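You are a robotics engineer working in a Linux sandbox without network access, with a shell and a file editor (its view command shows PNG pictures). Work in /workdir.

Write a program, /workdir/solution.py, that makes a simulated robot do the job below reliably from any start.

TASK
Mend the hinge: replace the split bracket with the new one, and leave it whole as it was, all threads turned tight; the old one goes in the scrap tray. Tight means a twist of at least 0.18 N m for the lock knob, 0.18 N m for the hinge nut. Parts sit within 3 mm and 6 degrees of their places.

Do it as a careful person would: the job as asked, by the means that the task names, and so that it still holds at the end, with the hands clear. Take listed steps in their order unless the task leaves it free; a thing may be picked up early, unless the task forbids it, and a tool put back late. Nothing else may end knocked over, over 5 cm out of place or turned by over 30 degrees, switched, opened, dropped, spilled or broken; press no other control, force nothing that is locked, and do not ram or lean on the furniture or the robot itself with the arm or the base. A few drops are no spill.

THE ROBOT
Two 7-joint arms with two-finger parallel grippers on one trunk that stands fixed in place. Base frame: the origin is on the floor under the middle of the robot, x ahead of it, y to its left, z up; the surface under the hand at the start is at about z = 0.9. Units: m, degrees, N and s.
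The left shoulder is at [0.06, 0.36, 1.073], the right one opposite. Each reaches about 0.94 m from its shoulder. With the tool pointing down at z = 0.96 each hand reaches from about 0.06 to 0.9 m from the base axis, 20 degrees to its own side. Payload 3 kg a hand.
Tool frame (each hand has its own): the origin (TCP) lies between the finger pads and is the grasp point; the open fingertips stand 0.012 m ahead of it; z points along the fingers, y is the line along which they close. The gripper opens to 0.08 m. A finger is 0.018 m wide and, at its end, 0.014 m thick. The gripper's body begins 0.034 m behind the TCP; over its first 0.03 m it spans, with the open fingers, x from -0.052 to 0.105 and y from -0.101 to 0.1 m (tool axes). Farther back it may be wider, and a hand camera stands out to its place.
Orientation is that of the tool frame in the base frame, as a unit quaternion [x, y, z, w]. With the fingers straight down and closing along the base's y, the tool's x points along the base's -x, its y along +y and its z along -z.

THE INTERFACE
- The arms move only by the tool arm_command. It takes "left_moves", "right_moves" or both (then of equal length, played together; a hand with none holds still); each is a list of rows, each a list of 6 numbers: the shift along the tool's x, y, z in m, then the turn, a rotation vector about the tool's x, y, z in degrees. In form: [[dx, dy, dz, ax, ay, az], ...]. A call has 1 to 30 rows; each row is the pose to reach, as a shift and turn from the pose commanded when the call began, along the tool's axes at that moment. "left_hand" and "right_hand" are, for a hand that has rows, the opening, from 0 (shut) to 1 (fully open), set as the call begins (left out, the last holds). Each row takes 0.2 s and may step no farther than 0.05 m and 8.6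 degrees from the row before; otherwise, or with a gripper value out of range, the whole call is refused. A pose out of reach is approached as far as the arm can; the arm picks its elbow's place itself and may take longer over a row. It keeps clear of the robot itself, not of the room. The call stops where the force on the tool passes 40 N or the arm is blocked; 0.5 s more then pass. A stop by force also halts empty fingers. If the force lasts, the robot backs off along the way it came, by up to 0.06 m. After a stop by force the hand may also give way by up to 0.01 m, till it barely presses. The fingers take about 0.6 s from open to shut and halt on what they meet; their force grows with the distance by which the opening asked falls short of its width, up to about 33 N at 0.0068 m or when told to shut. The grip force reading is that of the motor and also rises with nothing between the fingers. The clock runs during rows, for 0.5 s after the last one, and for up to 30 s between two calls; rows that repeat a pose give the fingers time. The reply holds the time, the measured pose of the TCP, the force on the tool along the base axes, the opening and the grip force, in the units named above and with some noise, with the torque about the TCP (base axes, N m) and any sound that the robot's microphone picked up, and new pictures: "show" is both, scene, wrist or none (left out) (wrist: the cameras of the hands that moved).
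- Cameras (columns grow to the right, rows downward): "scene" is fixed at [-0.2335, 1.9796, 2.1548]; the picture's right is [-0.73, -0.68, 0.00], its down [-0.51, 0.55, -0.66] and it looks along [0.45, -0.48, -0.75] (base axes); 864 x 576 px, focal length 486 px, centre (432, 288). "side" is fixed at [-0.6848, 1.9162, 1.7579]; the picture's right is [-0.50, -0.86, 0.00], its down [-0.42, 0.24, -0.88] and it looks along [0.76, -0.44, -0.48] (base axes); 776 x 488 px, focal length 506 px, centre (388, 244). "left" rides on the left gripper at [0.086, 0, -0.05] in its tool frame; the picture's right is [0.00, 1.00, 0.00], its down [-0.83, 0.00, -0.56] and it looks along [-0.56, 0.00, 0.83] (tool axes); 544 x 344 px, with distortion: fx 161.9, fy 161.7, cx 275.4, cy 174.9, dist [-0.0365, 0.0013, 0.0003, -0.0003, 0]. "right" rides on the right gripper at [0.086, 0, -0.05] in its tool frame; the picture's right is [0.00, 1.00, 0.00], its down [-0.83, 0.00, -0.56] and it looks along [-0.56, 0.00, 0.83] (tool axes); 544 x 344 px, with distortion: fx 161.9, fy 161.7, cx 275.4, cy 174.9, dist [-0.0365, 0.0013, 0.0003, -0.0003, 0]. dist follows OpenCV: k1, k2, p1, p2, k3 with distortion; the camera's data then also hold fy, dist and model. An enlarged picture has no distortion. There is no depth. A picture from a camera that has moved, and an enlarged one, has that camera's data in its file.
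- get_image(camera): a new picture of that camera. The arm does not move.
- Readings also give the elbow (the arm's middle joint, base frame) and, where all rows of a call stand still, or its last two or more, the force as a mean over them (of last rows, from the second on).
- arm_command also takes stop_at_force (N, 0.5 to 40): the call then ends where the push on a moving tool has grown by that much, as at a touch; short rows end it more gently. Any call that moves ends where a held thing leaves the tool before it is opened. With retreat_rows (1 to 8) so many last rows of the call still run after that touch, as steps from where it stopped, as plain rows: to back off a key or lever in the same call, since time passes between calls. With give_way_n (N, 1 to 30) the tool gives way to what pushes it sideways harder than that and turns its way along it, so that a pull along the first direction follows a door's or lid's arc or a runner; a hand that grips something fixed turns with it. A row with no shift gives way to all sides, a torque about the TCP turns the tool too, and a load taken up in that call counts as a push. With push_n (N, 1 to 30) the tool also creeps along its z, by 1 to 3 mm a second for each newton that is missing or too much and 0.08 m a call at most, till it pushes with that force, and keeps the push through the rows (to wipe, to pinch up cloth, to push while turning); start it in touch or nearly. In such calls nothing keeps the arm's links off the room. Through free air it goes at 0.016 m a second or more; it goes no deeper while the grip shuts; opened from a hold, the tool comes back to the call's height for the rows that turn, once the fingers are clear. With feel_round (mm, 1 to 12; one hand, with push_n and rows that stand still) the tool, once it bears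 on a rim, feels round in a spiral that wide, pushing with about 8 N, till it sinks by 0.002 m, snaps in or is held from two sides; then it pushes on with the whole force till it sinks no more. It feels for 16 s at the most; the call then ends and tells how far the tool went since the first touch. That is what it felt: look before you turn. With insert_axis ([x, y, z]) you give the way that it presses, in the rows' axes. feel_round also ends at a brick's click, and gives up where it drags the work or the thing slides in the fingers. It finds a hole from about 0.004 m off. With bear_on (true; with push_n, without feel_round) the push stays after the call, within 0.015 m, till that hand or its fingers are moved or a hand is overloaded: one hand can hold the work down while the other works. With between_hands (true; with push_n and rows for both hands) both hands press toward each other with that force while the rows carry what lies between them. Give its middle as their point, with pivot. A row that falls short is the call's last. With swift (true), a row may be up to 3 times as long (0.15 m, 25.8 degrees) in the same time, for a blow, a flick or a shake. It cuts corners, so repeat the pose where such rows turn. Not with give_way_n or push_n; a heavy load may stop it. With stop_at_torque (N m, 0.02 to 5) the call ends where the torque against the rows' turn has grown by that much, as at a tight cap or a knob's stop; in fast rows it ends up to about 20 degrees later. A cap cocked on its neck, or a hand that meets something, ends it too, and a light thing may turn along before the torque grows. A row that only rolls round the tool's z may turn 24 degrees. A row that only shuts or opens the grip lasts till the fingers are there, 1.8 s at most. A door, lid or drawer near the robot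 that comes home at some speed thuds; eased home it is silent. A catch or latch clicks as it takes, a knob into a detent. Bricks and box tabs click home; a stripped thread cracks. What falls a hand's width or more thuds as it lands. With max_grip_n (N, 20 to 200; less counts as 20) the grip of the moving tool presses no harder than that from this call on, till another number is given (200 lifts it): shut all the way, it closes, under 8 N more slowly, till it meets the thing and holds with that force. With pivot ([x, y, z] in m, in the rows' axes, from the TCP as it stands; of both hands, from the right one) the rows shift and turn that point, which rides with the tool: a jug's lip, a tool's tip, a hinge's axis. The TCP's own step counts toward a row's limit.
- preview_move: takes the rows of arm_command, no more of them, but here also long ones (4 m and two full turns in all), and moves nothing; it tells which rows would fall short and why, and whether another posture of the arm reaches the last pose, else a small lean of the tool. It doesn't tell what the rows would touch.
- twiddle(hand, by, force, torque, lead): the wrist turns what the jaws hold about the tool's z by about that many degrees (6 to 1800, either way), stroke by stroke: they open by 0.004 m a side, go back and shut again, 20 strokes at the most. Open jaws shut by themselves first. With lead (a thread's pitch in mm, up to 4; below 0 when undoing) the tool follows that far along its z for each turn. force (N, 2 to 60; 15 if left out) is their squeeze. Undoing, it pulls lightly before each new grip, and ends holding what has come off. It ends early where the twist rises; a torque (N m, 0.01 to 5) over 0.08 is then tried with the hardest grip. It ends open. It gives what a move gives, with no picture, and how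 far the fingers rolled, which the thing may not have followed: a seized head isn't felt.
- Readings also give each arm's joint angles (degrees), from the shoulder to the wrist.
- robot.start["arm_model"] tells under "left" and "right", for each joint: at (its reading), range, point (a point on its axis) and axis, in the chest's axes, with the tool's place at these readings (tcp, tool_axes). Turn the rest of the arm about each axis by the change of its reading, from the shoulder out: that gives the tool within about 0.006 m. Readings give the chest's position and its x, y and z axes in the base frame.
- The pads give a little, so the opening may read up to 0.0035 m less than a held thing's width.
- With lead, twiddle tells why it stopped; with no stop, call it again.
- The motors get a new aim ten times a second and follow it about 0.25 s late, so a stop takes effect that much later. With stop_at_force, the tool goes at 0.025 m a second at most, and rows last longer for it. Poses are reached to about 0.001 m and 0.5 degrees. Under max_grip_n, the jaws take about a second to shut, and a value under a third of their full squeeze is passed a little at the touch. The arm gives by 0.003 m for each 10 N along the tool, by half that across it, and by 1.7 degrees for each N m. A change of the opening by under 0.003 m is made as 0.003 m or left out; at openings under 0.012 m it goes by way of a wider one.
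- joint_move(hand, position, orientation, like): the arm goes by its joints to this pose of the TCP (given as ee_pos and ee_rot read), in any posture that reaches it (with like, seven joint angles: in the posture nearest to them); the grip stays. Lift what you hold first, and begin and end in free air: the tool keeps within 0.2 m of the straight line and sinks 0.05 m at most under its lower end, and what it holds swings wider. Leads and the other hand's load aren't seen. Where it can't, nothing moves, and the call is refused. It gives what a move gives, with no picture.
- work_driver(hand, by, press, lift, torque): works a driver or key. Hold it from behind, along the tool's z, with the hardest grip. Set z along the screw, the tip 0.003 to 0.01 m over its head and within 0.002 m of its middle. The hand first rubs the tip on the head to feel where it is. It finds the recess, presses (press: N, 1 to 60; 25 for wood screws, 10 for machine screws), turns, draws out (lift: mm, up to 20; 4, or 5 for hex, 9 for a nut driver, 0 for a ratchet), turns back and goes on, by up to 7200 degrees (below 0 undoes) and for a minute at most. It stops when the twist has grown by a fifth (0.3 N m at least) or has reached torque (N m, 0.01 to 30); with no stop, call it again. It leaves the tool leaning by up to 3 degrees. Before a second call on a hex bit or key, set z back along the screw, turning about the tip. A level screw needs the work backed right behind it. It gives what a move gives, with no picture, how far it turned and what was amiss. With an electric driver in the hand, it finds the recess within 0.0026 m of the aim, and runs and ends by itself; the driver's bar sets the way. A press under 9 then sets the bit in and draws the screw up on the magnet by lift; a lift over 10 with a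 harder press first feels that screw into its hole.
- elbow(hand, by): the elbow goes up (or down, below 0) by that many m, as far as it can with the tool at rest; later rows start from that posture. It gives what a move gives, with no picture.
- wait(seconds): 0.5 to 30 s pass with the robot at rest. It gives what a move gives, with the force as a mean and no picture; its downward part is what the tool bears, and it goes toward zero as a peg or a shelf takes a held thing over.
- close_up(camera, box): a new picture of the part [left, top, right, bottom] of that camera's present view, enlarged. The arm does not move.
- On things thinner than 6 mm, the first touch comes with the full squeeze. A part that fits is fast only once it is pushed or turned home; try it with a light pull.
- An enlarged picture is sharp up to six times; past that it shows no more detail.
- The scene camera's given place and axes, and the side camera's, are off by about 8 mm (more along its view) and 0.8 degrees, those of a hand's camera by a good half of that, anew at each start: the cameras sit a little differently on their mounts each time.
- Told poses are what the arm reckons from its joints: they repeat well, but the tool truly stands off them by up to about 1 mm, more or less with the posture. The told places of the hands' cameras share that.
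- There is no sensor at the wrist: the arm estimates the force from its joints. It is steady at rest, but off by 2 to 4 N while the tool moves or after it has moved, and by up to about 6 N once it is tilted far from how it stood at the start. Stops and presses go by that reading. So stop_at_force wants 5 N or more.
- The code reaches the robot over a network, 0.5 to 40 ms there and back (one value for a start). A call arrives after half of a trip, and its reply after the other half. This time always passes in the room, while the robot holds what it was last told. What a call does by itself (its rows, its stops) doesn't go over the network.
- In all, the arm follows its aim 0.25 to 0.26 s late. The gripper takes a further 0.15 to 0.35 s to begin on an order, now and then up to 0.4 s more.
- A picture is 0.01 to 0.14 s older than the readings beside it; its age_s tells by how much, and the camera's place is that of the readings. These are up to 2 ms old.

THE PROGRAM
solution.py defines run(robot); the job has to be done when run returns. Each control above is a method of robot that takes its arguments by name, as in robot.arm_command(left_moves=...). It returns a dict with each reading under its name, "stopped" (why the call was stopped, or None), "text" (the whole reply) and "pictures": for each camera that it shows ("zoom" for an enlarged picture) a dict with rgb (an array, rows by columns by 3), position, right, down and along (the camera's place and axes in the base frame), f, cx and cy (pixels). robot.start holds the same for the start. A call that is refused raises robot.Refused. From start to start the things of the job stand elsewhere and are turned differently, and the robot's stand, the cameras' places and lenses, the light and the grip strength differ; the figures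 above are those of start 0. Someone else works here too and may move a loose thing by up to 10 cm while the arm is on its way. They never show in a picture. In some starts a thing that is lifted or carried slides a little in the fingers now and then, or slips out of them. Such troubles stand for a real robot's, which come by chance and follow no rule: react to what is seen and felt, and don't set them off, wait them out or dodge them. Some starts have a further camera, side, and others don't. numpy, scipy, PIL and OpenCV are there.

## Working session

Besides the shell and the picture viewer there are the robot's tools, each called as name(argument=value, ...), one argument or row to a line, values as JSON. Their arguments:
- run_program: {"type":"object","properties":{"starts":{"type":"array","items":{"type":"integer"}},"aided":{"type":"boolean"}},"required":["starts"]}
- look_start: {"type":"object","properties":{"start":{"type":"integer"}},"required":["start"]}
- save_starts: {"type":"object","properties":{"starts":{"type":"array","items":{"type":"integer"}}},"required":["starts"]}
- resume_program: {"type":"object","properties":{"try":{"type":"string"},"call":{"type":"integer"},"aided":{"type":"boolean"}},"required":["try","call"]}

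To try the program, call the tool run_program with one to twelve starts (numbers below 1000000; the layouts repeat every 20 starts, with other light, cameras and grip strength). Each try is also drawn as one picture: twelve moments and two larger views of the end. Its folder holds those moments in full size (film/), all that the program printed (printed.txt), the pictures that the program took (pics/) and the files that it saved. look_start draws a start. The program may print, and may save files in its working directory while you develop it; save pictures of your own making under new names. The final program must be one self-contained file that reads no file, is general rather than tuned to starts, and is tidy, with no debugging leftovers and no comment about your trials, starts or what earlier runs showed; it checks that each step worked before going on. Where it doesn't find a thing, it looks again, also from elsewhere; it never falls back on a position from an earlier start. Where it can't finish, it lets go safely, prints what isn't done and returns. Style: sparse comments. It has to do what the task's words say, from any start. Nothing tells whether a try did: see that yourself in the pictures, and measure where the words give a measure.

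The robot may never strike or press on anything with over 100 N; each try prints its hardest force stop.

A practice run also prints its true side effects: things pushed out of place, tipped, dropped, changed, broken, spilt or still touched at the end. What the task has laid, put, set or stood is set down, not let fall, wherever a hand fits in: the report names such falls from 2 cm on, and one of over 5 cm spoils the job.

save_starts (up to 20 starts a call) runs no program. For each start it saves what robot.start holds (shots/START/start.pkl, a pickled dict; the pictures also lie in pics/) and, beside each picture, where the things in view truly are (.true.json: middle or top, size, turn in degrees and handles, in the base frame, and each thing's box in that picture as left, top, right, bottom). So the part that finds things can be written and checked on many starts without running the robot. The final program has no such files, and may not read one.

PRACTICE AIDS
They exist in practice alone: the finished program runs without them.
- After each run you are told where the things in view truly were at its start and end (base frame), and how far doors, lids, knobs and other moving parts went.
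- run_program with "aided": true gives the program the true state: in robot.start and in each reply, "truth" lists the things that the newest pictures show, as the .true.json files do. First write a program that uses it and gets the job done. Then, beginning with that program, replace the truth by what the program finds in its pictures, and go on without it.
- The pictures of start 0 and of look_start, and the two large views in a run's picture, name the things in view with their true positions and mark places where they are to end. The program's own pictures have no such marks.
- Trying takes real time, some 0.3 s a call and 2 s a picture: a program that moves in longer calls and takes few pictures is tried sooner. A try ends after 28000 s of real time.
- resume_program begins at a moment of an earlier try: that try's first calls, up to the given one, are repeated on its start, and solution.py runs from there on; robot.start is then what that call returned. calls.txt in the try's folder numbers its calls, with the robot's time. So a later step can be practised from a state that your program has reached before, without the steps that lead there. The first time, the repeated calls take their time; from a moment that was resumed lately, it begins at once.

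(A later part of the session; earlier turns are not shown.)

run_program(
  starts=[0,1,2,3,5,7,9,12,14,15],
  aided=true,
)

```text
start 0: the program crashed; ended at 188 s after 109 calls; force stops 0; side effects: none; picture: runs/007_start0/film.png
truly, at the start (base frame, m): bracket middle [0.543, 0.311, 0.914], turned -132.0 degrees; friction ring middle [0.605, -0.04, 0.952], turned -90.0 degrees; spacer block middle [0.605, 0.047, 0.959], turned -90.0 degrees; handle arm middle [0.605, -0.113, 0.963], turned -90.0 degrees; hinge cheek middle [0.605, 0.014, 0.974], turned -90.0 degrees; lock knob middle [0.605, -0.041, 0.99], turned -90.0 degrees; hinge nut middle [0.605, 0.018, 0.986], turned -90.0 degrees; hinge nut middle [0.605, 0.076, 0.986], turned -90.0 degrees; split bracket middle [0.605, 0.037, 0.934], turned -90.0 degrees; hinge scrap top [0.54, -0.39, 0.904], turned -90.0 degrees; hinge stand middle [0.605, 0.015, 0.943], turned -90.0 degrees; scrap tray middle [0.54, -0.39, 0.915], turned -90.0 degrees; sanding block middle [0.77, -0.3, 0.915], turned -10.0 degrees; black filler strip middle [0.8, -0.196, 0.907], turned 9.0 degrees; black filler strip middle [0.8, -0.174, 0.907], turned 6.0 degrees; black filler strip middle [0.8, -0.152, 0.907], turned 3.0 degrees
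truly, at the end (base frame, m): bracket middle [0.543, 0.311, 0.914], turned -132.0 degrees; friction ring middle [0.605, -0.04, 0.952], turned -90.0 degrees; spacer block middle [0.605, 0.047, 0.959], turned -90.0 degrees; handle arm middle [0.605, -0.113, 0.963], turned -90.0 degrees; hinge cheek middle [0.605, 0.014, 0.974], turned -90.0 degrees; lock knob middle [0.605, -0.041, 0.99], turned -90.0 degrees; hinge nut middle [0.432, -0.03, 0.908], turned 164.0 degrees; hinge nut middle [0.52, 0.08, 0.908], turned -18.0 degrees; split bracket middle [0.605, 0.037, 0.934], turned -90.0 degrees; hinge scrap top [0.54, -0.39, 0.904], turned -90.0 degrees; hinge stand middle [0.605, 0.015, 0.943], turned -90.0 degrees; black filler strip middle [0.8, -0.13, 0.907], turned 0.0 degrees; black filler strip middle [0.8, -0.152, 0.907], turned 3.0 degrees; pale plywood board middle [0.8, -0.163, 0.903], turned -90.0 degrees; black filler strip middle [0.8, -0.174, 0.907], turned 6.0 degrees; black filler strip middle [0.8, -0.196, 0.907], turned 9.0 degrees
truly, parts that move: vice screw bar turns from 0 (shut) to 200 (open) degrees: 0 at the start, 0 to 0 on the way, 0 at the end; vice jaw slides from 0 (shut) to 80 (open) mm: 0 at the start, 0 to 0 on the way, 0 at the end
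Traceback (most recent call last):
  File "solution.py", line 291, in run
    Job(robot).run()
    ~~~~~~~~~~~~~~^^
  File "solution.py", line 268, in run
    s.unscrew(L, 'nutA'); s.park(L, 'nutA', -0.085, 0.06, None)
                          ~~~~~~^^^^^^^^^^^^^^^^^^^^^^^^^^^^^^^
  File "solution.py", line 261, in park
    s.put(A, k, s.K + [x, y, 0.9], th, 0.012)
    ~~~~~^^^^^^^^^^^^^^^^^^^^^^^^^^^^^^^^^^^^
  File "solution.py", line 195, in put
    s.inhand(A, k, 'over')
    ~~~~~~~~^^^^^^^^^^^^^^
  File "solution.py", line 174, in inhand
    if np.linalg.norm(e) > 0.02: raise RuntimeError('dropped ' + k)
                                 ^^^^^^^^^^^^^^^^^^^^^^^^^^^^^^^^^^
RuntimeError: dropped nutA

start 1: the program crashed; ended at 509 s after 394 calls; force stops 1, the hardest at 45 N; side effects: none; picture: runs/007_start1/film.png
truly, at the start (base frame, m): bracket middle [0.522, 0.402, 0.914], turned 26.0 degrees; friction ring middle [0.605, -0.04, 0.952], turned -90.0 degrees; spacer block middle [0.605, 0.047, 0.959], turned -90.0 degrees; handle arm middle [0.605, -0.114, 0.963], turned -90.0 degrees; hinge cheek middle [0.605, 0.014, 0.974], turned -90.0 degrees; lock knob middle [0.605, -0.042, 0.99], turned -90.0 degrees; hinge nut middle [0.605, 0.018, 0.986], turned -90.0 degrees; hinge nut middle [0.605, 0.076, 0.986], turned -90.0 degrees; split bracket middle [0.605, 0.037, 0.934], turned -90.0 degrees; hinge scrap top [0.54, -0.39, 0.904], turned -90.0 degrees; sanding block middle [0.77, -0.3, 0.915], turned -10.0 degrees; cracked cart bracket middle [0.78, 0.251, 0.919], turned -82.0 degrees; scrap tray middle [0.54, -0.39, 0.915], turned -90.0 degrees; hinge stand middle [0.605, 0.015, 0.943], turned -90.0 degrees; black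 filler strip middle [0.8, -0.196, 0.907], turned 9.0 degrees; black filler strip middle [0.8, -0.174, 0.907], turned 6.0 degrees
truly, at the end (base frame, m): bracket middle [0.605, 0.037, 0.934], turned -89.0 degrees; friction ring middle [0.568, -0.215, 0.904], turned 180.0 degrees; spacer block middle [0.605, 0.048, 0.959], turned -90.0 degrees; handle arm middle [0.455, -0.183, 0.91], turned -90.0 degrees; hinge cheek middle [0.46, 0.005, 0.904], turned -90.0 degrees; lock knob middle [0.521, -0.126, 0.911], turned -108.0 degrees; hinge nut middle [0.519, 0.021, 0.908], turned -13.0 degrees; hinge nut middle [0.519, 0.081, 0.908], turned -17.0 degrees; split bracket middle [0.538, -0.363, 0.918], turned -89.0 degrees; hinge scrap top [0.539, -0.362, 0.904], turned -89.0 degrees; hinge stand middle [0.605, 0.015, 0.943], turned -90.0 degrees; black filler strip middle [0.8, -0.13, 0.907], turned 0.0 degrees; black filler strip middle [0.8, -0.152, 0.907], turned 3.0 degrees; pale plywood board middle [0.8, -0.163, 0.903], turned -90.0 degrees; black filler strip middle [0.8, -0.174, 0.907], turned 6.0 degrees; black filler strip middle [0.8, -0.196, 0.907], turned 9.0 degrees
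truly, parts that move: vice screw bar turns from 0 (shut) to 200 (open) degrees: 0 at the start, 0 to 0 on the way, 0 at the end; vice jaw slides from 0 (shut) to 80 (open) mm: 0 at the start, 0 to 0 on the way, 0 at the end
Traceback (most recent call last):
  File "solution.py", line 291, in run
    Job(robot).run()
    ~~~~~~~~~~~~~~^^
  File "solution.py", line 285, in run
    s.pick(R, 'ring', lambda th: R.branch(s.pose['ring'][0], 0)); s.put(R, 'ring', *s.seat('ring'), 0.042)
                                                                  ~~~~~^^^^^^^^^^^^^^^^^^^^^^^^^^^^^^^^^^^
  File "solution.py", line 195, in put
    s.inhand(A, k, 'over')
    ~~~~~~~~^^^^^^^^^^^^^^
  File "solution.py", line 174, in inhand
    if np.linalg.norm(e) > 0.02: raise RuntimeError('dropped ' + k)
                                 ^^^^^^^^^^^^^^^^^^^^^^^^^^^^^^^^^^
RuntimeError: dropped ring

start 2: the program crashed; ended at 456 s after 346 calls; force stops 0; side effects: hinge bracket is still touched; picture: runs/007_start2/film.png
truly, at the start (base frame, m): bracket middle [0.498, 0.278, 0.914], turned 100.0 degrees; friction ring middle [0.605, -0.09, 0.952], turned -90.0 degrees; spacer block middle [0.605, -0.003, 0.959], turned -90.0 degrees; handle arm middle [0.605, -0.163, 0.963], turned -90.0 degrees; hinge cheek middle [0.605, -0.036, 0.974], turned -90.0 degrees; lock knob middle [0.605, -0.091, 0.99], turned -90.0 degrees; hinge nut middle [0.605, -0.032, 0.986], turned -90.0 degrees; hinge nut middle [0.605, 0.026, 0.986], turned -90.0 degrees; split bracket middle [0.605, -0.013, 0.934], turned -90.0 degrees; hinge scrap top [0.54, -0.44, 0.904], turned -90.0 degrees; cracked cart bracket middle [0.78, 0.201, 0.919], turned -82.0 degrees; hinge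 stand middle [0.605, -0.035, 0.943], turned -90.0 degrees; burred long bolt middle [0.78, 0.39, 0.906], turned 5.0 degrees; centre punch middle [0.748, 0.45, 0.906], turned -10.0 degrees; scrap tray middle [0.54, -0.44, 0.915], turned -90.0 degrees; spring clamp middle [0.902, 0.329, 0.912], turned -90.0 degrees
truly, at the end (base frame, m): bracket middle [0.605, -0.013, 0.996], turned -90.0 degrees; friction ring middle [0.52, -0.255, 0.904], turned -180.0 degrees; spacer block middle [0.701, 0.08, 0.911], turned -180.0 degrees; handle arm middle [0.454, -0.233, 0.91], turned -90.0 degrees; hinge cheek middle [0.459, -0.046, 0.904], turned -90.0 degrees; lock knob middle [0.52, -0.176, 0.911], turned -71.0 degrees; hinge nut middle [0.521, -0.03, 0.908], turned -13.0 degrees; hinge nut middle [0.52, 0.03, 0.908], turned -13.0 degrees; split bracket middle [0.539, -0.44, 0.918], turned -91.0 degrees; hinge scrap top [0.54, -0.44, 0.904], turned -90.0 degrees; hinge stand middle [0.605, -0.035, 0.943], turned -90.0 degrees; black filler strip middle [0.8, -0.18, 0.907], turned 0.0 degrees; black filler strip middle [0.8, -0.202, 0.907], turned 3.0 degrees; pale plywood board middle [0.8, -0.213, 0.903], turned -90.0 degrees; black filler strip middle [0.8, -0.224, 0.907], turned 6.0 degrees; cracked cart bracket middle [0.78, 0.201, 0.919], turned -82.0 degrees
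truly, parts that move: vice screw bar turns from 0 (shut) to 200 (open) degrees: 0 at the start, 0 to 0 on the way, 0 at the end; vice jaw slides from 0 (shut) to 80 (open) mm: 0 at the start, 0 to 0 on the way, 0 at the end
Traceback (most recent call last):
  File "solution.py", line 291, in run
    Job(robot).run()
    ~~~~~~~~~~~~~~^^
  File "solution.py", line 283, in run
    s.pick(A, 'new'); s.put(A, 'new', *s.seat('new'), 0.07)
                      ~~~~~^^^^^^^^^^^^^^^^^^^^^^^^^^^^^^^^
  File "solution.py", line 200, in put
    s.inhand(A, k, 'stuck'); raise RuntimeError('stuck ' + k)
                             ^^^^^^^^^^^^^^^^^^^^^^^^^^^^^^^^
RuntimeError: stuck new

start 3: the program crashed; ended at 457 s after 348 calls; force stops 1, the hardest at 40 N; side effects: hinge bracket is still touched; picture: runs/007_start3/film.png
truly, at the start (base frame, m): bracket middle [0.36, 0.39, 0.914], turned 136.0 degrees; spacer block middle [0.455, 0.097, 0.959], turned -90.0 degrees; handle arm middle [0.455, -0.064, 0.963], turned -90.0 degrees; hinge cheek middle [0.455, 0.064, 0.974], turned -90.0 degrees; lock knob middle [0.455, 0.008, 0.99], turned -90.0 degrees; hinge nut middle [0.455, 0.068, 0.986], turned -90.0 degrees; hinge nut middle [0.455, 0.126, 0.986], turned -90.0 degrees; split bracket middle [0.455, 0.087, 0.934], turned -90.0 degrees; hinge scrap top [0.39, -0.34, 0.904], turned -90.0 degrees; sanding block middle [0.62, -0.25, 0.915], turned -10.0 degrees; black filler strip middle [0.65, -0.146, 0.907], turned 9.0 degrees; black filler strip middle [0.65, -0.124, 0.907], turned 6.0 degrees; black filler strip middle [0.65, -0.102, 0.907], turned 3.0 degrees; pale plywood board middle [0.65, -0.113, 0.903], turned -90.0 degrees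; black filler strip middle [0.65, -0.08, 0.907], turned 0.0 degrees; scrap tray middle [0.39, -0.34, 0.915], turned -90.0 degrees
truly, at the end (base frame, m): bracket middle [0.455, 0.088, 0.997], turned -90.0 degrees; friction ring middle [0.371, -0.156, 0.904], turned -180.0 degrees; spacer block middle [0.551, 0.18, 0.911], turned -180.0 degrees; handle arm middle [0.305, -0.132, 0.91], turned -90.0 degrees; hinge cheek middle [0.309, 0.055, 0.904], turned -89.0 degrees; lock knob middle [0.37, -0.076, 0.911], turned -106.0 degrees; hinge nut middle [0.371, 0.07, 0.908], turned -16.0 degrees; hinge nut middle [0.37, 0.13, 0.908], turned -20.0 degrees; split bracket middle [0.389, -0.339, 0.918], turned -91.0 degrees; hinge scrap top [0.39, -0.34, 0.904], turned -90.0 degrees; hinge stand middle [0.455, 0.066, 0.943], turned -90.0 degrees; black filler strip middle [0.65, -0.08, 0.907], turned 0.0 degrees; black filler strip middle [0.65, -0.102, 0.907], turned 3.0 degrees; pale plywood board middle [0.65, -0.113, 0.903], turned -90.0 degrees; cracked cart bracket middle [0.63, 0.301, 0.919], turned -82.0 degrees; black filler strip middle [0.65, -0.124, 0.907], turned 6.0 degrees
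truly, parts that move: vice jaw slides from 0 (shut) to 80 (open) mm: 0 at the start, 0 to 0 on the way, 0 at the end; vice screw bar turns from 0 (shut) to 200 (open) degrees: 0 at the start, 0 to 0 on the way, 0 at the end
Traceback (most recent call last):
  File "solution.py", line 291, in run
    Job(robot).run()
    ~~~~~~~~~~~~~~^^
  File "solution.py", line 283, in run
    s.pick(A, 'new'); s.put(A, 'new', *s.seat('new'), 0.07)
                      ~~~~~^^^^^^^^^^^^^^^^^^^^^^^^^^^^^^^^
  File "solution.py", line 200, in put
    s.inhand(A, k, 'stuck'); raise RuntimeError('stuck ' + k)
                             ^^^^^^^^^^^^^^^^^^^^^^^^^^^^^^^^
RuntimeError: stuck new

start 5: the program crashed; ended at 452 s after 341 calls; force stops 0; side effects: none; picture: runs/007_start5/film.png
truly, at the start (base frame, m): bracket middle [0.681, -0.117, 0.914], turned 83.0 degrees; spacer block middle [0.605, -0.003, 0.959], turned -90.0 degrees; handle arm middle [0.605, -0.164, 0.963], turned -90.0 degrees; hinge cheek middle [0.605, -0.036, 0.974], turned -90.0 degrees; lock knob middle [0.605, -0.092, 0.99], turned -90.0 degrees; hinge nut middle [0.605, -0.032, 0.986], turned -90.0 degrees; hinge nut middle [0.605, 0.026, 0.986], turned -90.0 degrees; split bracket middle [0.605, -0.013, 0.934], turned -90.0 degrees; hinge scrap top [0.54, -0.44, 0.904], turned -90.0 degrees; hinge stand middle [0.605, -0.035, 0.943], turned -90.0 degrees; scrap tray middle [0.54, -0.44, 0.915], turned -90.0 degrees; sanding block middle [0.77, -0.35, 0.915], turned -10.0 degrees; cracked cart bracket middle [0.78, 0.201, 0.919], turned -82.0 degrees; black filler strip middle [0.8, -0.246, 0.907], turned 9.0 degrees; black filler strip middle [0.8, -0.224, 0.907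], turned 6.0 degrees; black filler strip middle [0.8, -0.202, 0.907], turned 3.0 degrees
truly, at the end (base frame, m): bracket middle [0.681, -0.117, 0.914], turned 83.0 degrees; friction ring middle [0.52, -0.254, 0.904], turned 180.0 degrees; spacer block middle [0.7, 0.08, 0.911], turned 180.0 degrees; handle arm middle [0.455, -0.235, 0.91], turned -90.0 degrees; hinge cheek middle [0.46, -0.047, 0.904], turned -90.0 degrees; lock knob middle [0.52, -0.177, 0.911], turned -71.0 degrees; hinge nut middle [0.521, -0.03, 0.908], turned -10.0 degrees; hinge nut middle [0.519, 0.03, 0.908], turned -10.0 degrees; split bracket middle [0.535, -0.441, 0.918], turned -90.0 degrees; hinge scrap top [0.54, -0.44, 0.904], turned -90.0 degrees; hinge stand middle [0.605, -0.035, 0.943], turned -90.0 degrees; black filler strip middle [0.8, -0.18, 0.907], turned 0.0 degrees; black filler strip middle [0.8, -0.202, 0.907], turned 3.0 degrees; pale plywood board middle [0.8, -0.213, 0.903], turned -90.0 degrees; black filler strip middle [0.8, -0.224, 0.907], turned 6.0 degrees; cracked cart bracket middle [0.78, 0.201, 0.919], turned -82.0 degrees
truly, parts that move: vice screw bar turns from 0 (shut) to 200 (open) degrees: 0 at the start, 0 to 0 on the way, 0 at the end; vice jaw slides from 0 (shut) to 80 (open) mm: 0 at the start, 0 to 0 on the way, 0 at the end
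Traceback (most recent call last):
  File "solution.py", line 291, in run
    Job(robot).run()
    ~~~~~~~~~~~~~~^^
  File "solution.py", line 283, in run
    s.pick(A, 'new'); s.put(A, 'new', *s.seat('new'), 0.07)
                      ~~~~~^^^^^^^^^^^^^^^^^^^^^^^^^^^^^^^^
  File "solution.py", line 195, in put
    s.inhand(A, k, 'over')
    ~~~~~~~~^^^^^^^^^^^^^^
  File "solution.py", line 174, in inhand
    if np.linalg.norm(e) > 0.02: raise RuntimeError('dropped ' + k)
                                 ^^^^^^^^^^^^^^^^^^^^^^^^^^^^^^^^^^
RuntimeError: dropped new

start 7: the program crashed; ended at 335 s after 225 calls; force stops 0; side effects: none; picture: runs/007_start7/film.png
truly, at the start (base frame, m): bracket middle [0.399, 0.338, 0.914], turned -88.0 degrees; spacer block middle [0.505, 0.097, 0.959], turned -90.0 degrees; handle arm middle [0.505, -0.064, 0.963], turned -90.0 degrees; hinge cheek middle [0.505, 0.064, 0.974], turned -90.0 degrees; lock knob middle [0.505, 0.008, 0.99], turned -90.0 degrees; hinge nut middle [0.505, 0.068, 0.986], turned -90.0 degrees; hinge nut middle [0.505, 0.126, 0.986], turned -90.0 degrees; split bracket middle [0.505, 0.087, 0.934], turned -90.0 degrees; black filler strip middle [0.7, -0.146, 0.907], turned 9.0 degrees; black filler strip middle [0.7, -0.124, 0.907], turned 6.0 degrees; black filler strip middle [0.7, -0.102, 0.907], turned 3.0 degrees; pale plywood board middle [0.7, -0.113, 0.903], turned -90.0 degrees; black filler strip middle [0.7, -0.08, 0.907], turned 0.0 degrees; sanding block middle [0.67, -0.25, 0.915], turned -10.0 degrees; cracked cart bracket middle [0.68, 0.301, 0.919], turned -82.0 degrees; hinge stand middle [0.505, 0.065, 0.943], turned -90.0 degrees
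truly, at the end (base frame, m): bracket middle [0.399, 0.338, 0.914], turned -88.0 degrees; friction ring middle [0.505, 0.01, 0.952], turned -90.0 degrees; spacer block middle [0.6, 0.18, 0.911], turned 180.0 degrees; handle arm middle [0.504, -0.063, 0.97], turned -90.0 degrees; hinge cheek middle [0.36, 0.054, 0.904], turned -90.0 degrees; lock knob middle [0.42, -0.076, 0.911], turned -107.0 degrees; hinge nut middle [0.42, 0.07, 0.908], turned -14.0 degrees; hinge nut middle [0.421, 0.13, 0.908], turned -19.0 degrees; split bracket middle [0.505, 0.087, 0.934], turned -90.0 degrees; hinge scrap top [0.44, -0.34, 0.904], turned -90.0 degrees; hinge stand middle [0.505, 0.065, 0.943], turned -90.0 degrees; black filler strip middle [0.7, -0.08, 0.907], turned 0.0 degrees; black filler strip middle [0.7, -0.102, 0.907], turned 3.0 degrees; pale plywood board middle [0.7, -0.113, 0.903], turned -90.0 degrees; black filler strip middle [0.7, -0.124, 0.907], turned 6.0 degrees; black filler strip middle [0.7, -0.146, 0.907], turned 9.0 degrees
truly, parts that move: vice jaw slides from 0 (shut) to 80 (open) mm: 0 at the start, 0 to 0 on the way, 0 at the end; vice screw bar turns from 0 (shut) to 200 (open) degrees: 0 at the start, 0 to 0 on the way, 0 at the end
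Traceback (most recent call last):
  File "solution.py", line 291, in run
    Job(robot).run()
    ~~~~~~~~~~~~~~^^
  File "solution.py", line 274, in run
    s.pick(R, 'handle'); s.park(R, 'handle', -0.15, -0.07, 90)
    ~~~~~~^^^^^^^^^^^^^
  File "solution.py", line 187, in pick
    A.brief('lifted ' + k); s.inhand(A, k, 'lift')
                            ~~~~~~~~^^^^^^^^^^^^^^
  File "solution.py", line 174, in inhand
    if np.linalg.norm(e) > 0.02: raise RuntimeError('dropped ' + k)
                                 ^^^^^^^^^^^^^^^^^^^^^^^^^^^^^^^^^^
RuntimeError: dropped handle

start 9: the program ran to its end; ended at 794 s after 594 calls; force stops 0; side effects: none; picture: runs/007_start9/film.png
truly, at the start (base frame, m): bracket middle [0.382, 0.547, 0.914], turned -75.0 degrees; friction ring middle [0.455, 0.06, 0.952], turned -90.0 degrees; spacer block middle [0.455, 0.147, 0.959], turned -90.0 degrees; handle arm middle [0.455, -0.013, 0.963], turned -90.0 degrees; hinge cheek middle [0.455, 0.114, 0.974], turned -90.0 degrees; lock knob middle [0.455, 0.059, 0.99], turned -90.0 degrees; hinge nut middle [0.455, 0.118, 0.986], turned -90.0 degrees; hinge nut middle [0.455, 0.176, 0.986], turned -90.0 degrees; split bracket middle [0.455, 0.137, 0.934], turned -90.0 degrees; hinge scrap top [0.39, -0.29, 0.904], turned -90.0 degrees; cracked cart bracket middle [0.63, 0.351, 0.919], turned -82.0 degrees; black filler strip middle [0.65, -0.03, 0.907], turned 0.0 degrees; black filler strip middle [0.65, -0.052, 0.907], turned 3.0 degrees; black filler strip middle [0.65, -0.074, 0.907], turned 6.0 degrees; black filler strip middle [0.65, -0.096, 0.907], turned 9.0 degrees; pale plywood board middle [0.65, -0.063, 0.903], turned -90.0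 degrees
truly, at the end (base frame, m): bracket middle [0.454, 0.137, 0.934], turned -90.0 degrees; friction ring middle [0.455, 0.06, 0.952], turned -89.0 degrees; spacer block middle [0.455, 0.147, 0.959], turned -90.0 degrees; handle arm middle [0.455, -0.013, 0.963], turned -90.0 degrees; hinge cheek middle [0.455, 0.114, 0.974], turned -90.0 degrees; lock knob middle [0.455, 0.059, 0.989], turned -68.0 degrees; hinge nut middle [0.455, 0.118, 0.986], turned 122.0 degrees; hinge nut middle [0.455, 0.176, 0.986], turned 121.0 degrees; split bracket middle [0.39, -0.29, 0.918], turned -90.0 degrees; hinge scrap top [0.39, -0.29, 0.904], turned -90.0 degrees; hinge stand middle [0.455, 0.115, 0.943], turned -90.0 degrees; black filler strip middle [0.65, -0.03, 0.907], turned 0.0 degrees; black filler strip middle [0.65, -0.052, 0.907], turned 3.0 degrees; pale plywood board middle [0.65, -0.063, 0.903], turned -90.0 degrees; black filler strip middle [0.65, -0.074, 0.907], turned 6.0 degrees; black filler strip middle [0.65, -0.096, 0.907], turned 9.0 degrees
truly, parts that move: vice jaw slides from 0 (shut) to 80 (open) mm: 0 at the start, 0 to 0 on the way, 0 at the end; vice screw bar turns from 0 (shut) to 200 (open) degrees: 0 at the start, 0 to 0 on the way, 0 at the end

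start 12: the program crashed; ended at 468 s after 360 calls; force stops 0; side effects: hinge block is still touched; picture: runs/007_start12/film.png
truly, at the start (base frame, m): bracket middle [0.57, 0.475, 0.914], turned 96.0 degrees; friction ring middle [0.605, 0.06, 0.952], turned -90.0 degrees; spacer block middle [0.605, 0.147, 0.959], turned -90.0 degrees; handle arm middle [0.605, -0.014, 0.963], turned -90.0 degrees; hinge cheek middle [0.605, 0.114, 0.974], turned -90.0 degrees; lock knob middle [0.605, 0.058, 0.99], turned -90.0 degrees; hinge nut middle [0.605, 0.118, 0.986], turned -90.0 degrees; hinge nut middle [0.605, 0.176, 0.986], turned -90.0 degrees; split bracket middle [0.605, 0.137, 0.934], turned -90.0 degrees; hinge scrap top [0.54, -0.29, 0.904], turned -90.0 degrees; hinge stand middle [0.605, 0.115, 0.943], turned -90.0 degrees; scrap tray middle [0.54, -0.29, 0.915], turned -90.0 degrees; sanding block middle [0.77, -0.2, 0.915], turned -10.0 degrees; black filler strip middle [0.8, -0.096, 0.907], turned 9.0 degrees; black filler strip middle [0.8, -0.074, 0.907], turned 6.0 degrees; black filler strip middle [0.8, -0.052, 0.907], turned 3.0 degrees
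truly, at the end (base frame, m): bracket middle [0.605, 0.138, 0.934], turned -90.0 degrees; friction ring middle [0.52, -0.104, 0.904], turned -180.0 degrees; spacer block middle [0.607, 0.147, 0.994], turned -90.0 degrees; handle arm middle [0.455, -0.083, 0.91], turned -90.0 degrees; hinge cheek middle [0.46, 0.103, 0.904], turned -90.0 degrees; lock knob middle [0.52, -0.026, 0.911], turned -107.0 degrees; hinge nut middle [0.52, 0.119, 0.908], turned -22.0 degrees; hinge nut middle [0.519, 0.181, 0.908], turned -26.0 degrees; split bracket middle [0.54, -0.29, 0.918], turned -90.0 degrees; hinge scrap top [0.54, -0.29, 0.904], turned -90.0 degrees; hinge stand middle [0.605, 0.115, 0.943], turned -90.0 degrees; black filler strip middle [0.8, -0.03, 0.907], turned 0.0 degrees; cracked cart bracket middle [0.78, 0.351, 0.919], turned -82.0 degrees; black filler strip middle [0.8, -0.052, 0.907], turned 3.0 degrees; pale plywood board middle [0.8, -0.063, 0.903], turned -90.0 degrees; black filler strip middle [0.8, -0.074, 0.907], turned 6.0 degrees
truly, parts that move: vice screw bar turns from 0 (shut) to 200 (open) degrees: 0 at the start, 0 to 0 on the way, 0 at the end; vice jaw slides from 0 (shut) to 80 (open) mm: 0 at the start, 0 to 0 on the way, 0 at the end
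Traceback (most recent call last):
  File "solution.py", line 291, in run
    Job(robot).run()
    ~~~~~~~~~~~~~~^^
  File "solution.py", line 284, in run
    s.pick(L, 'spacer'); s.put(L, 'spacer', *s.seat('spacer'), 0.042)
                         ~~~~~^^^^^^^^^^^^^^^^^^^^^^^^^^^^^^^^^^^^^^^
  File "solution.py", line 200, in put
    s.inhand(A, k, 'stuck'); raise RuntimeError('stuck ' + k)
                             ^^^^^^^^^^^^^^^^^^^^^^^^^^^^^^^^
RuntimeError: stuck spacer

start 14: the program crashed; ended at 515 s after 402 calls; force stops 0; side effects: hinge ring is still touched; picture: runs/007_start14/film.png
truly, at the start (base frame, m): bracket middle [0.569, 0.468, 0.914], turned 61.0 degrees; friction ring middle [0.655, 0.06, 0.952], turned -90.0 degrees; spacer block middle [0.655, 0.147, 0.959], turned -90.0 degrees; handle arm middle [0.655, -0.014, 0.963], turned -90.0 degrees; hinge cheek middle [0.655, 0.114, 0.974], turned -90.0 degrees; lock knob middle [0.655, 0.058, 0.99], turned -90.0 degrees; hinge nut middle [0.655, 0.118, 0.986], turned -90.0 degrees; hinge nut middle [0.655, 0.176, 0.986], turned -90.0 degrees; split bracket middle [0.655, 0.137, 0.934], turned -90.0 degrees; hinge scrap top [0.59, -0.29, 0.904], turned -90.0 degrees; scrap tray middle [0.59, -0.29, 0.915], turned -90.0 degrees; hinge stand middle [0.655, 0.115, 0.943], turned -90.0 degrees; sanding block middle [0.82, -0.2, 0.915], turned -10.0 degrees; black filler strip middle [0.85, -0.096, 0.907], turned 9.0 degrees; black filler strip middle [0.85, -0.074, 0.907], turned 6.0 degrees; black filler strip middle [0.85, -0.052, 0.907], turned 3.0 degrees
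truly, at the end (base frame, m): bracket middle [0.655, 0.137, 0.934], turned -90.0 degrees; friction ring middle [0.655, 0.061, 0.988], turned -90.0 degrees; spacer block middle [0.655, 0.147, 0.959], turned -90.0 degrees; handle arm middle [0.505, -0.084, 0.91], turned -90.0 degrees; hinge cheek middle [0.511, 0.103, 0.904], turned -90.0 degrees; lock knob middle [0.569, -0.026, 0.911], turned -108.0 degrees; hinge nut middle [0.57, 0.12, 0.908], turned -24.0 degrees; hinge nut middle [0.571, 0.181, 0.908], turned -27.0 degrees; split bracket middle [0.59, -0.289, 0.918], turned -90.0 degrees; hinge scrap top [0.59, -0.29, 0.904], turned -90.0 degrees; hinge stand middle [0.655, 0.115, 0.943], turned -90.0 degrees; black filler strip middle [0.85, -0.03, 0.907], turned 0.0 degrees; black filler strip middle [0.85, -0.052, 0.907], turned 3.0 degrees; pale plywood board middle [0.85, -0.063, 0.903], turned -90.0 degrees; black filler strip middle [0.85, -0.074, 0.907], turned 6.0 degrees; black filler strip middle [0.85, -0.096, 0.907], turned 9.0 degrees
truly, parts that move: vice screw bar turns from 0 (shut) to 200 (open) degrees: 0 at the start, 0 to 0 on the way, 0 at the end; vice jaw slides from 0 (shut) to 80 (open) mm: 0 at the start, 0 to 0 on the way, 0 at the end
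Traceback (most recent call last):
  File "solution.py", line 291, in run
    Job(robot).run()
    ~~~~~~~~~~~~~~^^
  File "solution.py", line 285, in run
    s.pick(R, 'ring', lambda th: R.branch(s.pose['ring'][0], 0)); s.put(R, 'ring', *s.seat('ring'), 0.042)
                                                                  ~~~~~^^^^^^^^^^^^^^^^^^^^^^^^^^^^^^^^^^^
  File "solution.py", line 200, in put
    s.inhand(A, k, 'stuck'); raise RuntimeError('stuck ' + k)
                             ^^^^^^^^^^^^^^^^^^^^^^^^^^^^^^^^
RuntimeError: stuck ring

start 15: the program crashed; ended at 749 s after 575 calls; force stops 0; side effects: none; picture: runs/007_start15/film.png
truly, at the start (base frame, m): bracket middle [0.57, 0.301, 0.914], turned 40.0 degrees; friction ring middle [0.655, -0.09, 0.952], turned -90.0 degrees; spacer block middle [0.655, -0.003, 0.959], turned -90.0 degrees; handle arm middle [0.655, -0.163, 0.963], turned -90.0 degrees; hinge cheek middle [0.655, -0.036, 0.974], turned -90.0 degrees; lock knob middle [0.655, -0.091, 0.99], turned -90.0 degrees; hinge nut middle [0.655, -0.032, 0.986], turned -90.0 degrees; hinge nut middle [0.655, 0.026, 0.986], turned -90.0 degrees; split bracket middle [0.655, -0.013, 0.934], turned -90.0 degrees; hinge scrap top [0.59, -0.44, 0.904], turned -90.0 degrees; scrap tray middle [0.59, -0.44, 0.915], turned -90.0 degrees; cracked cart bracket middle [0.83, 0.201, 0.919], turned -82.0 degrees; hinge stand middle [0.655, -0.035, 0.943], turned -90.0 degrees; burred long bolt middle [0.83, 0.39, 0.906], turned 5.0 degrees; sanding block middle [0.82, -0.35, 0.915], turned -10.0 degrees; centre punch middle [0.798, 0.45, 0.906], turned -10.0 degrees
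truly, at the end (base frame, m): bracket middle [0.654, -0.013, 0.934], turned -90.0 degrees; friction ring middle [0.655, -0.09, 0.952], turned -91.0 degrees; spacer block middle [0.656, -0.003, 0.959], turned -90.0 degrees; handle arm middle [0.655, -0.164, 0.963], turned -90.0 degrees; hinge cheek middle [0.655, -0.036, 0.974], turned -90.0 degrees; lock knob middle [0.656, -0.091, 0.989], turned -44.0 degrees; hinge nut middle [0.655, -0.032, 0.986], turned 121.0 degrees; hinge nut middle [0.591, 0.03, 0.908], turned 9.0 degrees; split bracket middle [0.591, -0.442, 0.918], turned -90.0 degrees; hinge scrap top [0.59, -0.44, 0.904], turned -90.0 degrees; hinge stand middle [0.655, -0.035, 0.943], turned -90.0 degrees; cracked cart bracket middle [0.83, 0.201, 0.919], turned -82.0 degrees; black filler strip middle [0.85, -0.18, 0.907], turned 0.0 degrees; black filler strip middle [0.85, -0.202, 0.907], turned 3.0 degrees; pale plywood board middle [0.85, -0.213, 0.903], turned -90.0 degrees; black filler strip middle [0.85, -0.224, 0.907], turned 6.0 degrees
truly, parts that move: vice screw bar turns from 0 (shut) to 200 (open) degrees: 0 at the start, 0 to 0 on the way, 0 at the end; vice jaw slides from 0 (shut) to 80 (open) mm: 0 at the start, 0 to 0 on the way, 0 at the end
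Traceback (most recent call last):
  File "solution.py", line 291, in run
    Job(robot).run()
    ~~~~~~~~~~~~~~^^
  File "solution.py", line 288, in run
    s.use(R); s.screw(R, 'knob'); s.use(L); s.screw(L, 'nutA'); s.screw(L, 'nutB')
                                                                ~~~~~~~^^^^^^^^^^^
  File "solution.py", line 238, in screw
    s.put(A, k, c + [0, 0, 0.006], hi + s.held[1], 0.008, release=False)
    ~~~~~^^^^^^^^^^^^^^^^^^^^^^^^^^^^^^^^^^^^^^^^^^^^^^^^^^^^^^^^^^^^^^^
  File "solution.py", line 195, in put
    s.inhand(A, k, 'over')
    ~~~~~~~~^^^^^^^^^^^^^^
  File "solution.py", line 174, in inhand
    if np.linalg.norm(e) > 0.02: raise RuntimeError('dropped ' + k)
                                 ^^^^^^^^^^^^^^^^^^^^^^^^^^^^^^^^^^
RuntimeError: dropped nutB
```

```bash
cd /workdir; for d in runs/007*; do echo $d; ls $d | tr '\n' ' '; echo; tail -n 2 $d/log.txt | cut -c1-250; done
```

```text
runs/007_start0
calls.txt data.pkl film film.png log.txt pics printed.txt solution.py 
 550    truth nutA [0.52, 0.08, 0.908] -18.0 0 [0.9, 0.916]
 550    in hand nutA over [-0.0005  0.0605 -0.0125] -5.109213996340458 0.0
runs/007_start1
calls.txt data.pkl film film.png log.txt pics printed.txt solution.py 
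1338    truth ring [0.568, -0.215, 0.904] 180.0 0 [0.9, 0.908]
1338    in hand ring over [-0.1745  0.0375 -0.0891] -89.99999999999999 0.0
runs/007_start12
calls.txt data.pkl film film.png log.txt pics printed.txt solution.py 
1262    truth spacer [0.607, 0.147, 0.994] -90.0 0 [0.983, 1.005]
1262    in hand spacer stuck [-0.0002  0.0013  0.0003] 0.16208162922305291 0.0248
runs/007_start14
calls.txt data.pkl film film.png log.txt pics printed.txt solution.py 
1273    truth ring [0.655, 0.061, 0.988] -90.0 0 [0.984, 0.992]
1273    in hand ring stuck [ 0.0009 -0.0005  0.0006] 0.1895491407221641 0.0427
runs/007_start15
calls.txt data.pkl film film.png log.txt pics printed.txt solution.py 
1913    truth nutB [0.655, -0.032, 0.986] 121.0 0 [0.978, 0.994]
1913    in hand nutB over [-0.0549 -0.0203 -0.0134] 66.30743792626328 0.0
runs/007_start2
calls.txt data.pkl film film.png log.txt pics printed.txt solution.py 
1166    truth new [0.605, -0.013, 0.996] -90.0 1 [0.98, 1.012]
1166    in hand new stuck [ 0.0007  0.0002 -0.0002] 0.16208162922305291 0.0347
runs/007_start3
calls.txt data.pkl film film.png log.txt pics printed.txt solution.py 
1165    truth new [0.455, 0.088, 0.997] -90.0 1 [0.982, 1.012]
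1165    in hand new stuck [-0.0001 -0.0005  0.0001] -0.1624863950020199 0.0344
runs/007_start5
calls.txt data.pkl film film.png log.txt pics printed.txt solution.py 
1153    truth new [0.681, -0.117, 0.914] 83.0 0 [0.9, 0.928]
1153    in hand new over [ 0.049  -0.0849 -0.0902] 173.0 0.0
runs/007_start7
calls.txt data.pkl film film.png log.txt pics printed.txt solution.py 
 974    truth handle [0.504, -0.063, 0.97] -90.0 8 [0.947, 0.993]
 974    in hand handle lift [ 0.0004  0.0007 -0.0301] -0.16236591970621816 0.0
runs/007_start9
calls.txt data.pkl film film.png log.txt pics printed.txt solution.py 
2207    twist [0.18, 0.49, 0.57, 0.57, 0.4] 0.19
2210    truth nutB [0.455, 0.176, 0.986] 121.0 0 [0.978, 0.994]
```

```bash
cd /workdir; sh_(){ echo "== $1"; tail -n $2 runs/007_start$1/log.txt | sed -e 's/the commanded pose.*//' | cut -c1-260; }; sh_ 0 9; sh_ 1 14; sh_ 7 8; sh_ 15 13; echo; grep -H -E "MOVED|NOT SEEN" runs/007*/log.txt | cut -c1-200
```

```text
== 0
 504 l undo 5 rise 0.0012 t 167.4 p [0.6052, 0.0183, 1.0006] yaw 66.9 F [0.1, 0.2, -0.5] M -0.01 w 0.0247 32.6 j [50.5, 101.7, 93.8] 
 518 l undo 6 rise -0.0002 t 174.5 p [0.6052, 0.0179, 1.0008] yaw 66.9 F [-1.1, 1.1, -0.8] M 0.05 w 0.0252 32.9 j [49.6, 101.5, 93.8] 
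 536 l undo 7 rise 0.0029 t 181.4 p [0.6056, 0.0182, 1.0034] yaw 66.9 F [-0.5, -1.0, 1.1] M -0.01 w 0.0247 33.1 j [50.6, 101.3, 93.5] 
 539 l pull t 182.1 p [0.6056, 0.0175, 1.0068] yaw 66.9 F [0.5, -1.5, 0.3] M -0.09 w 0.0247 33.2 j [50.6, 101.0, 93.6] 
 542    truth nutA [0.605, 0.018, 1.016] 54.0 0 [1.008, 1.025]
 544 l STOP t 184.3 p [0.5291, 0.0201, 1.0253] yaw 6.3 F [1.1, -0.5, 1.9] M 0.11 w 0.0 24.6 j [48.6, 115.5, 41.2] ['stopped in row 4 (left hand): the held thing left the tool; 
 550 l over nutA t 188.2 p [0.5205, 0.0195, 0.9305] yaw -0.0 F [0.2, 0.6, 0.6] M -0.06 w 0.0 24.8 j [47.0, 121.4, 33.6] 
 550    truth nutA [0.52, 0.08, 0.908] -18.0 0 [0.9, 0.916]
 550    in hand nutA over [-0.0005  0.0605 -0.0125] -5.109213996340458 0.0
== 1
1305    truth ring [0.568, -0.232, 0.904] -180.0 0 [0.9, 0.908]
1311 r STOP t 497.5 p [0.5704, -0.2322, 0.9416] yaw -0.5 F [1.0, 0.9, 7.2] M 0.01 w 0.0537 0.1 j [-98.7, 130.4, -0.1] ['stops so far: 1, the hardest at 45 N', 'stopped in row 2 (right hand): the force on the tool passed its limit at 45 N (the readings are from
1314    truth ring [0.568, -0.232, 0.904] -180.0 0 [0.9, 0.908]
1316 r STOP t 499.3 p [0.572, -0.2327, 0.9409] yaw 0.0 F [-1.5, -1.6, 9.7] M 0.01 w 0.0541 0.7 j [-98.6, 130.1, -0.7] ['stops so far: 1, the hardest at 45 N', "stopped in row 1 (right hand): the force on the tool changed by as much as was asked; 
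1316 r at ring t 499.3 p [0.572, -0.2327, 0.9409] yaw 0.0 F [-1.5, -1.6, 9.7] M 0.01 w 0.0541 0.7 j [-98.6, 130.1, -0.7] ['stops so far: 1, the hardest at 45 N', "stopped in row 1 (right hand): the force on the tool changed by as much as was asked; 
1320 r grip ring t 500.6 p [0.5721, -0.2338, 0.9419] yaw 0.0 F [-1.6, -2.8, 11.3] M -0.03 w 0.0 25.1 j [-98.6, 130.2, -0.9] ['stops so far: 1, the hardest at 45 N']
1320    truth ring [0.568, -0.215, 0.904] -180.0 0 [0.9, 0.908]
1320    in hand ring grip [0.    0.017 0.   ] -0.008592648332864883 0.0
1323 r lifted ring t 501.6 p [0.5683, -0.2325, 0.9424] yaw 0.0 F [1.4, -2.7, 5.8] M -0.03 w 0.0 24.8 j [-98.9, 130.9, -2.0] ['stops so far: 1, the hardest at 45 N']
1324    truth ring [0.568, -0.215, 0.904] 180.0 0 [0.9, 0.908]
1324    in hand ring lift [ 0.0038 -0.0013 -0.0005] -2.842170943040401e-14 0.0
1337 r over ring t 508.6 p [0.623, -0.0402, 1.0315] yaw 90.0 F [-2.4, -1.1, 0.3] M -0.12 w 0.0 24.9 j [-109.2, 97.6, -73.8] ['stops so far: 1, the hardest at 45 N']
1338    truth ring [0.568, -0.215, 0.904] 180.0 0 [0.9, 0.908]
1338    in hand ring over [-0.1745  0.0375 -0.0891] -89.99999999999999 0.0
== 7
 961 r at handle t 331.3 p [0.5046, -0.0645, 0.967] yaw 90.0 F [0.9, -0.2, 1.2] M 0.09 w 0.034 0.0 j [-43.2, 126.9, -32.9] 
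 964 r grip handle t 332.4 p [0.5046, -0.0646, 0.967] yaw 90.0 F [1.1, -0.4, 1.9] M 0.1 w 0.0218 38.8 j [-43.2, 126.9, -32.9] 
 966    truth handle [0.504, -0.064, 0.963] -90.0 0 [0.953, 0.973]
 966    in hand handle grip [-0.0005  0.001   0.    ] 0.0 0.0218
 973 r STOP t 334.6 p [0.5045, -0.0645, 1.0041] yaw 90.2 F [-0.4, -0.4, -1.0] M -0.01 w 0.0 30.3 j [-49.3, 125.3, -35.0] ['stopped in row 2 (right hand): the held thing left the tool; 
 973 r lifted handle t 334.6 p [0.5045, -0.0645, 1.0041] yaw 90.2 F [-0.4, -0.4, -1.0] M -0.01 w 0.0 30.3 j [-49.3, 125.3, -35.0] ['stopped in row 2 (right hand): the held thing left the tool; 
 974    truth handle [0.504, -0.063, 0.97] -90.0 8 [0.947, 0.993]
 974    in hand handle lift [ 0.0004  0.0007 -0.0301] -0.16236591970621816 0.0
== 15
1883    truth nutB [0.57, 0.03, 0.908] -15.0 0 [0.9, 0.916]
1891    truth nutB [0.57, 0.03, 0.908] -15.0 0 [0.9, 0.916]
1894 l at nutB t 741.2 p [0.5696, 0.0294, 0.9185] yaw 0.0 F [-1.3, -3.1, 1.7] M 0.11 w 0.035 0.1 j [9.3, 113.6, 41.5] 
1896 l grip nutB t 742.3 p [0.5695, 0.0293, 0.9184] yaw 0.0 F [-1.4, -3.3, 1.7] M 0.09 w 0.0244 41.6 j [9.4, 113.6, 41.5] 
1897    truth nutB [0.57, 0.03, 0.908] -15.0 0 [0.9, 0.916]
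1897    in hand nutB grip [0. 0. 0.] 0.0 0.0244
1899 l lifted nutB t 743.2 p [0.5704, 0.0296, 0.9489] yaw 0.0 F [-1.0, -3.1, 0.6] M -0.03 w 0.0244 40.6 j [8.8, 112.6, 40.3] 
1900    truth nutB [0.571, 0.03, 0.939] -15.0 0 [0.931, 0.947]
1900    in hand nutB lift [ 0.0001 -0.0003  0.0005] 0.0 0.0244
1906 l STOP t 745.3 p [0.6259, 0.0264, 1.0262] yaw 45.5 F [-2.0, -2.4, 2.0] M 0.06 w 0.0 31.7 j [13.9, 96.1, 80.8] ['heard: thud', 'stopped in row 3 (left hand): the held thing left the tool; 
1912 l over nutB t 749.0 p [0.6555, 0.0258, 1.0098] yaw 69.7 F [-1.8, -2.8, 2.1] M 0.13 w 0.0 31.7 j [17.2, 90.6, 103.5] 
1913    truth nutB [0.655, -0.032, 0.986] 121.0 0 [0.978, 0.994]
1913    in hand nutB over [-0.0549 -0.0203 -0.0134] 66.30743792626328 0.0

runs/007_start1/log.txt:1301 MOVED late ring
```

```bash
cd /workdir; grep -H "in hand" runs/007*/log.txt | python3 -c "
import sys,re
for l in sys.stdin:
    m=re.search(r'start(\d+).*in hand (\w+) (\w+) \[(.*)\] (\S+) (\S+)',l)
    e=[float(x) for x in m[4].split()]
    if max(map(abs,e))>0.0015: print(m[1],m[2],m[3],e,round(float(m[5]),1),m[6])
"; grep -H STOP runs/007*/log.txt | grep -v -E "torque grew|changed by as much" | cut -c10-420; grep -h -o "'[^']*'" runs/007*/log.txt | sed 's/[0-9.]\+/N/g' | sort | uniq -c | sort -rn | cut -c1-250
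```

```text
0 nutA over [-0.0005, 0.0605, -0.0125] -5.1 0.0
1 cheek over [0.0042, 0.0006, -0.0015] 0.0 0.0389
1 ring grip [0.0, 0.017, 0.0] -0.0 0.0
1 ring lift [0.0038, -0.0013, -0.0005] -0.0 0.0
1 ring over [-0.1745, 0.0375, -0.0891] -90.0 0.0
14 spacer lift [-0.0008, -0.0011, -0.002] 0.0 0.0248
15 knob over [0.0035, 0.0018, -0.0005] 0.0 0.0407
15 spacer over [0.0001, -0.0001, -0.0017] 0.0 0.0249
15 ring over [-0.001, 0.0019, -0.0005] 0.0 0.0427
15 ring lift [-0.001, 0.002, -0.0003] 0.0 0.0429
15 ring over [0.0007, -0.0017, 0.0003] 1.0 0.0429
15 handle over [0.0016, 0.0008, 0.0007] 0.0 0.0218
15 cheek grip [-0.0, 0.0019, 0.0] 1.0 0.0396
15 knob over [-0.0006, -0.002, 0.0004] 0.6 0.0407
15 nutB over [-0.0549, -0.0203, -0.0134] 66.3 0.0
3 knob over [-0.0043, -0.0004, -0.0008] -1.0 0.0408
3 old over [0.0011, -0.0016, -0.0] 1.0 0.0348
3 new lift [0.0004, 0.0019, 0.0002] 1.0 0.035
3 new over [0.0019, -0.0015, -0.0028] -1.0 0.0344
5 nutB over [0.0019, 0.0002, -0.0014] -0.5 0.0246
5 nutA over [0.0017, -0.0004, 0.0004] 0.3 0.0246
5 spacer lift [0.0001, 0.0016, -0.0001] 0.0 0.0249
5 new lift [0.0005, -0.0005, -0.0124] -0.0 0.0
5 new over [0.049, -0.0849, -0.0902] 173.0 0.0
7 nutB over [-0.0002, 0.0003, -0.0031] 2.3 0.0244
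7 handle lift [0.0004, 0.0007, -0.0301] -0.2 0.0
start0/log.txt: 544 l STOP t 184.3 p [0.5291, 0.0201, 1.0253] yaw 6.3 F [1.1, -0.5, 1.9] M 0.11 w 0.0 24.6 j [48.6, 115.5, 41.2] ['stopped in row 4 (left hand): the held thing left the tool; the commanded pose is now the measured one']
start1/log.txt:1311 r STOP t 497.5 p [0.5704, -0.2322, 0.9416] yaw -0.5 F [1.0, 0.9, 7.2] M 0.01 w 0.0537 0.1 j [-98.7, 130.4, -0.1] ['stops so far: 1, the hardest at 45 N', 'stopped in row 2 (right hand): the force on the tool passed its limit at 45 N (the readings are from after the stop); the commanded pose is now the measured one']
start12/log.txt:  11 r STOP t 6.0 p [0.6634, 0.1174, 1.097] yaw 0.0 F [-0.3, 0.1, -0.3] M 0.18 w 0.0799 0.1 j [36.1, 27.2, 39.6] ['right hand out of reach, approached as far as the arm can: row 1 (row 1: the arm is stretched; short by 0.011 m and 0.0 degrees)']
start14/log.txt:   7 r STOP t 5.3 p [0.6864, 0.0859, 1.0974] yaw -0.0 F [-0.3, -0.4, -0.6] M 0.05 w 0.0801 0.0 j [33.6, 25.1, 36.5] ['right hand out of reach, approached as far as the arm can: row 6 (row 6: the arm is stretched; short by 0.038 m and 0.0 degrees)']
start14/log.txt:  11 r STOP t 6.0 p [0.6863, 0.0857, 1.0975] yaw -0.0 F [-0.2, 0.0, -0.9] M -0.01 w 0.0801 0.2 j [33.7, 24.3, 36.5] ['right hand out of reach, approached as far as the arm can: row 1 (row 1: the arm is stretched; short by 0.034 m and 0.0 degrees)']
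start14/log.txt:  20 r STOP t 10.8 p [0.6532, 0.1504, 1.0738] yaw 84.6 F [-0.5, -0.4, -0.5] M -0.16 w 0.0801 0.1 j [37.0, 26.2, -41.6] ['right hand out of reach, approached as far as the arm can: row 12 (row 12: the arm is stretched; short by 0.004 m and 6.0 degrees)']
start14/log.txt: 799 r STOP t 274.6 p [0.6513, 0.1491, 1.0592] yaw 86.2 F [0.6, -0.6, -1.8] M -0.09 w 0.0497 0.1 j [27.0, 29.4, -37.1] ['right hand out of reach, approached as far as the arm can: row 6 (row 6: the arm is stretched; short by 0.01 m and 4.0 degrees)']
start14/log.txt: 803 r STOP t 276.0 p [0.649, 0.1482, 1.0687] yaw 86.2 F [-0.4, -0.2, -1.8] M 0.06 w 0.0497 0.0 j [29.1, 26.0, -38.2] ['right hand out of reach, approached as far as the arm can: row 1 (row 1: the arm is stretched; short by 0.031 m and 0.0 degrees)']
start14/log.txt: 984 r STOP t 365.5 p [0.6504, 0.1506, 1.0616] yaw 90.2 F [-0.2, -0.4, -1.1] M -0.19 w 0.0336 0.0 j [29.1, 23.4, -42.0] ['right hand out of reach, approached as far as the arm can: row 7 (row 7: the arm is stretched; short by 0.008 m and 0.0 degrees)']
start14/log.txt:1039 r STOP t 394.4 p [0.6516, 0.1502, 1.061] yaw 87.7 F [-0.4, -0.4, -0.8] M -0.26 w 0.0539 0.0 j [29.4, 23.5, -40.0] ['right hand out of reach, approached as far as the arm can: row 7 (row 7: the arm is stretched; short by 0.008 m and 2.0 degrees)']
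start14/log.txt:1108 r STOP t 430.6 p [0.6527, 0.1477, 1.0617] yaw 90.0 F [-0.7, 0.1, -1.4] M -0.06 w 0.0497 0.0 j [28.0, 27.4, -41.7] ['right hand out of reach, approached as far as the arm can: row 11 (row 11: the arm is stretched; short by 0.01 m and 0.0 degrees)']
start14/log.txt:1112 r STOP t 432.2 p [0.6522, 0.1456, 1.0694] yaw 89.8 F [-0.2, -1.3, -1.2] M -0.06 w 0.0497 0.0 j [31.4, 29.0, -43.9] ['right hand out of reach, approached as far as the arm can: row 1 (row 1: the arm is stretched; short by 0.029 m and 1.0 degrees)']
start15/log.txt:  44 l STOP t 26.2 p [0.7199, -0.0313, 1.1027] yaw 0.1 F [0.3, -2.6, -0.3] M -0.1 w 0.0801 0.1 j [27.9, 27.5, 32.3] ['left hand out of reach, approached as far as the arm can: row 2 (row 2: the arm is stretched; short by 0.03 m and 0.0 degrees)']
start15/log.txt:1906 l STOP t 745.3 p [0.6259, 0.0264, 1.0262] yaw 45.5 F [-2.0, -2.4, 2.0] M 0.06 w 0.0 31.7 j [13.9, 96.1, 80.8] ['heard: thud', 'stopped in row 3 (left hand): the held thing left the tool; the commanded pose is now the measured one']
start3/log.txt: 538 l STOP t 181.2 p [0.4545, 0.0683, 1.0031] yaw 60.5 F [0.7, 0.6, -1.0] M 0.07 w 0.0244 40.0 j [19.1, 134.9, 95.6] ['stops so far: 1, the hardest at 40 N', 'stopped in row 13 (left hand): the force on the tool passed its limit at 40 N (the readings are from after the stop); the commanded pose is now the measured one']
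start7/log.txt: 973 r STOP t 334.6 p [0.5045, -0.0645, 1.0041] yaw 90.2 F [-0.4, -0.4, -1.0] M -0.01 w 0.0 30.3 j [-49.3, 125.3, -35.0] ['stopped in row 2 (right hand): the held thing left the tool; the commanded pose is now the measured one']
     65 'stops so far: N, the hardest at N N'
     14 'right hand out of reach, approached as far as the arm can: row N (row N: the arm is stretched; short by N m and N degrees)'
      8 'yaw'
      8 'top'
      8 'size'
      8 'name'
      8 'hinge scrap'
      6 'stopped in row N (left hand): the torque grew by the amount asked; the commanded pose is now the measured one'
      4 'stopped in row N (right hand): the torque grew by the amount asked; the commanded pose is now the measured one'
      2 'stopped in row N (right hand): the held thing left the tool; the commanded pose is now the measured one'
      2 'stopped in row N (left hand): the held thing left the tool; the commanded pose is now the measured one'
      2 'stopped in row N (left hand): the force on the tool passed its limit at N N (the readings are from after the stop); the commanded pose is now the measured one'
      2 'left hand out of reach, approached as far as the arm can: row N (row N: the arm is stretched; short by N m and N degrees)'
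      1 'stopped in row N (right hand): the force on the tool passed its limit at N N (the readings are from after the stop); the commanded pose is now the measured one'
      1 'heard: thud'
```

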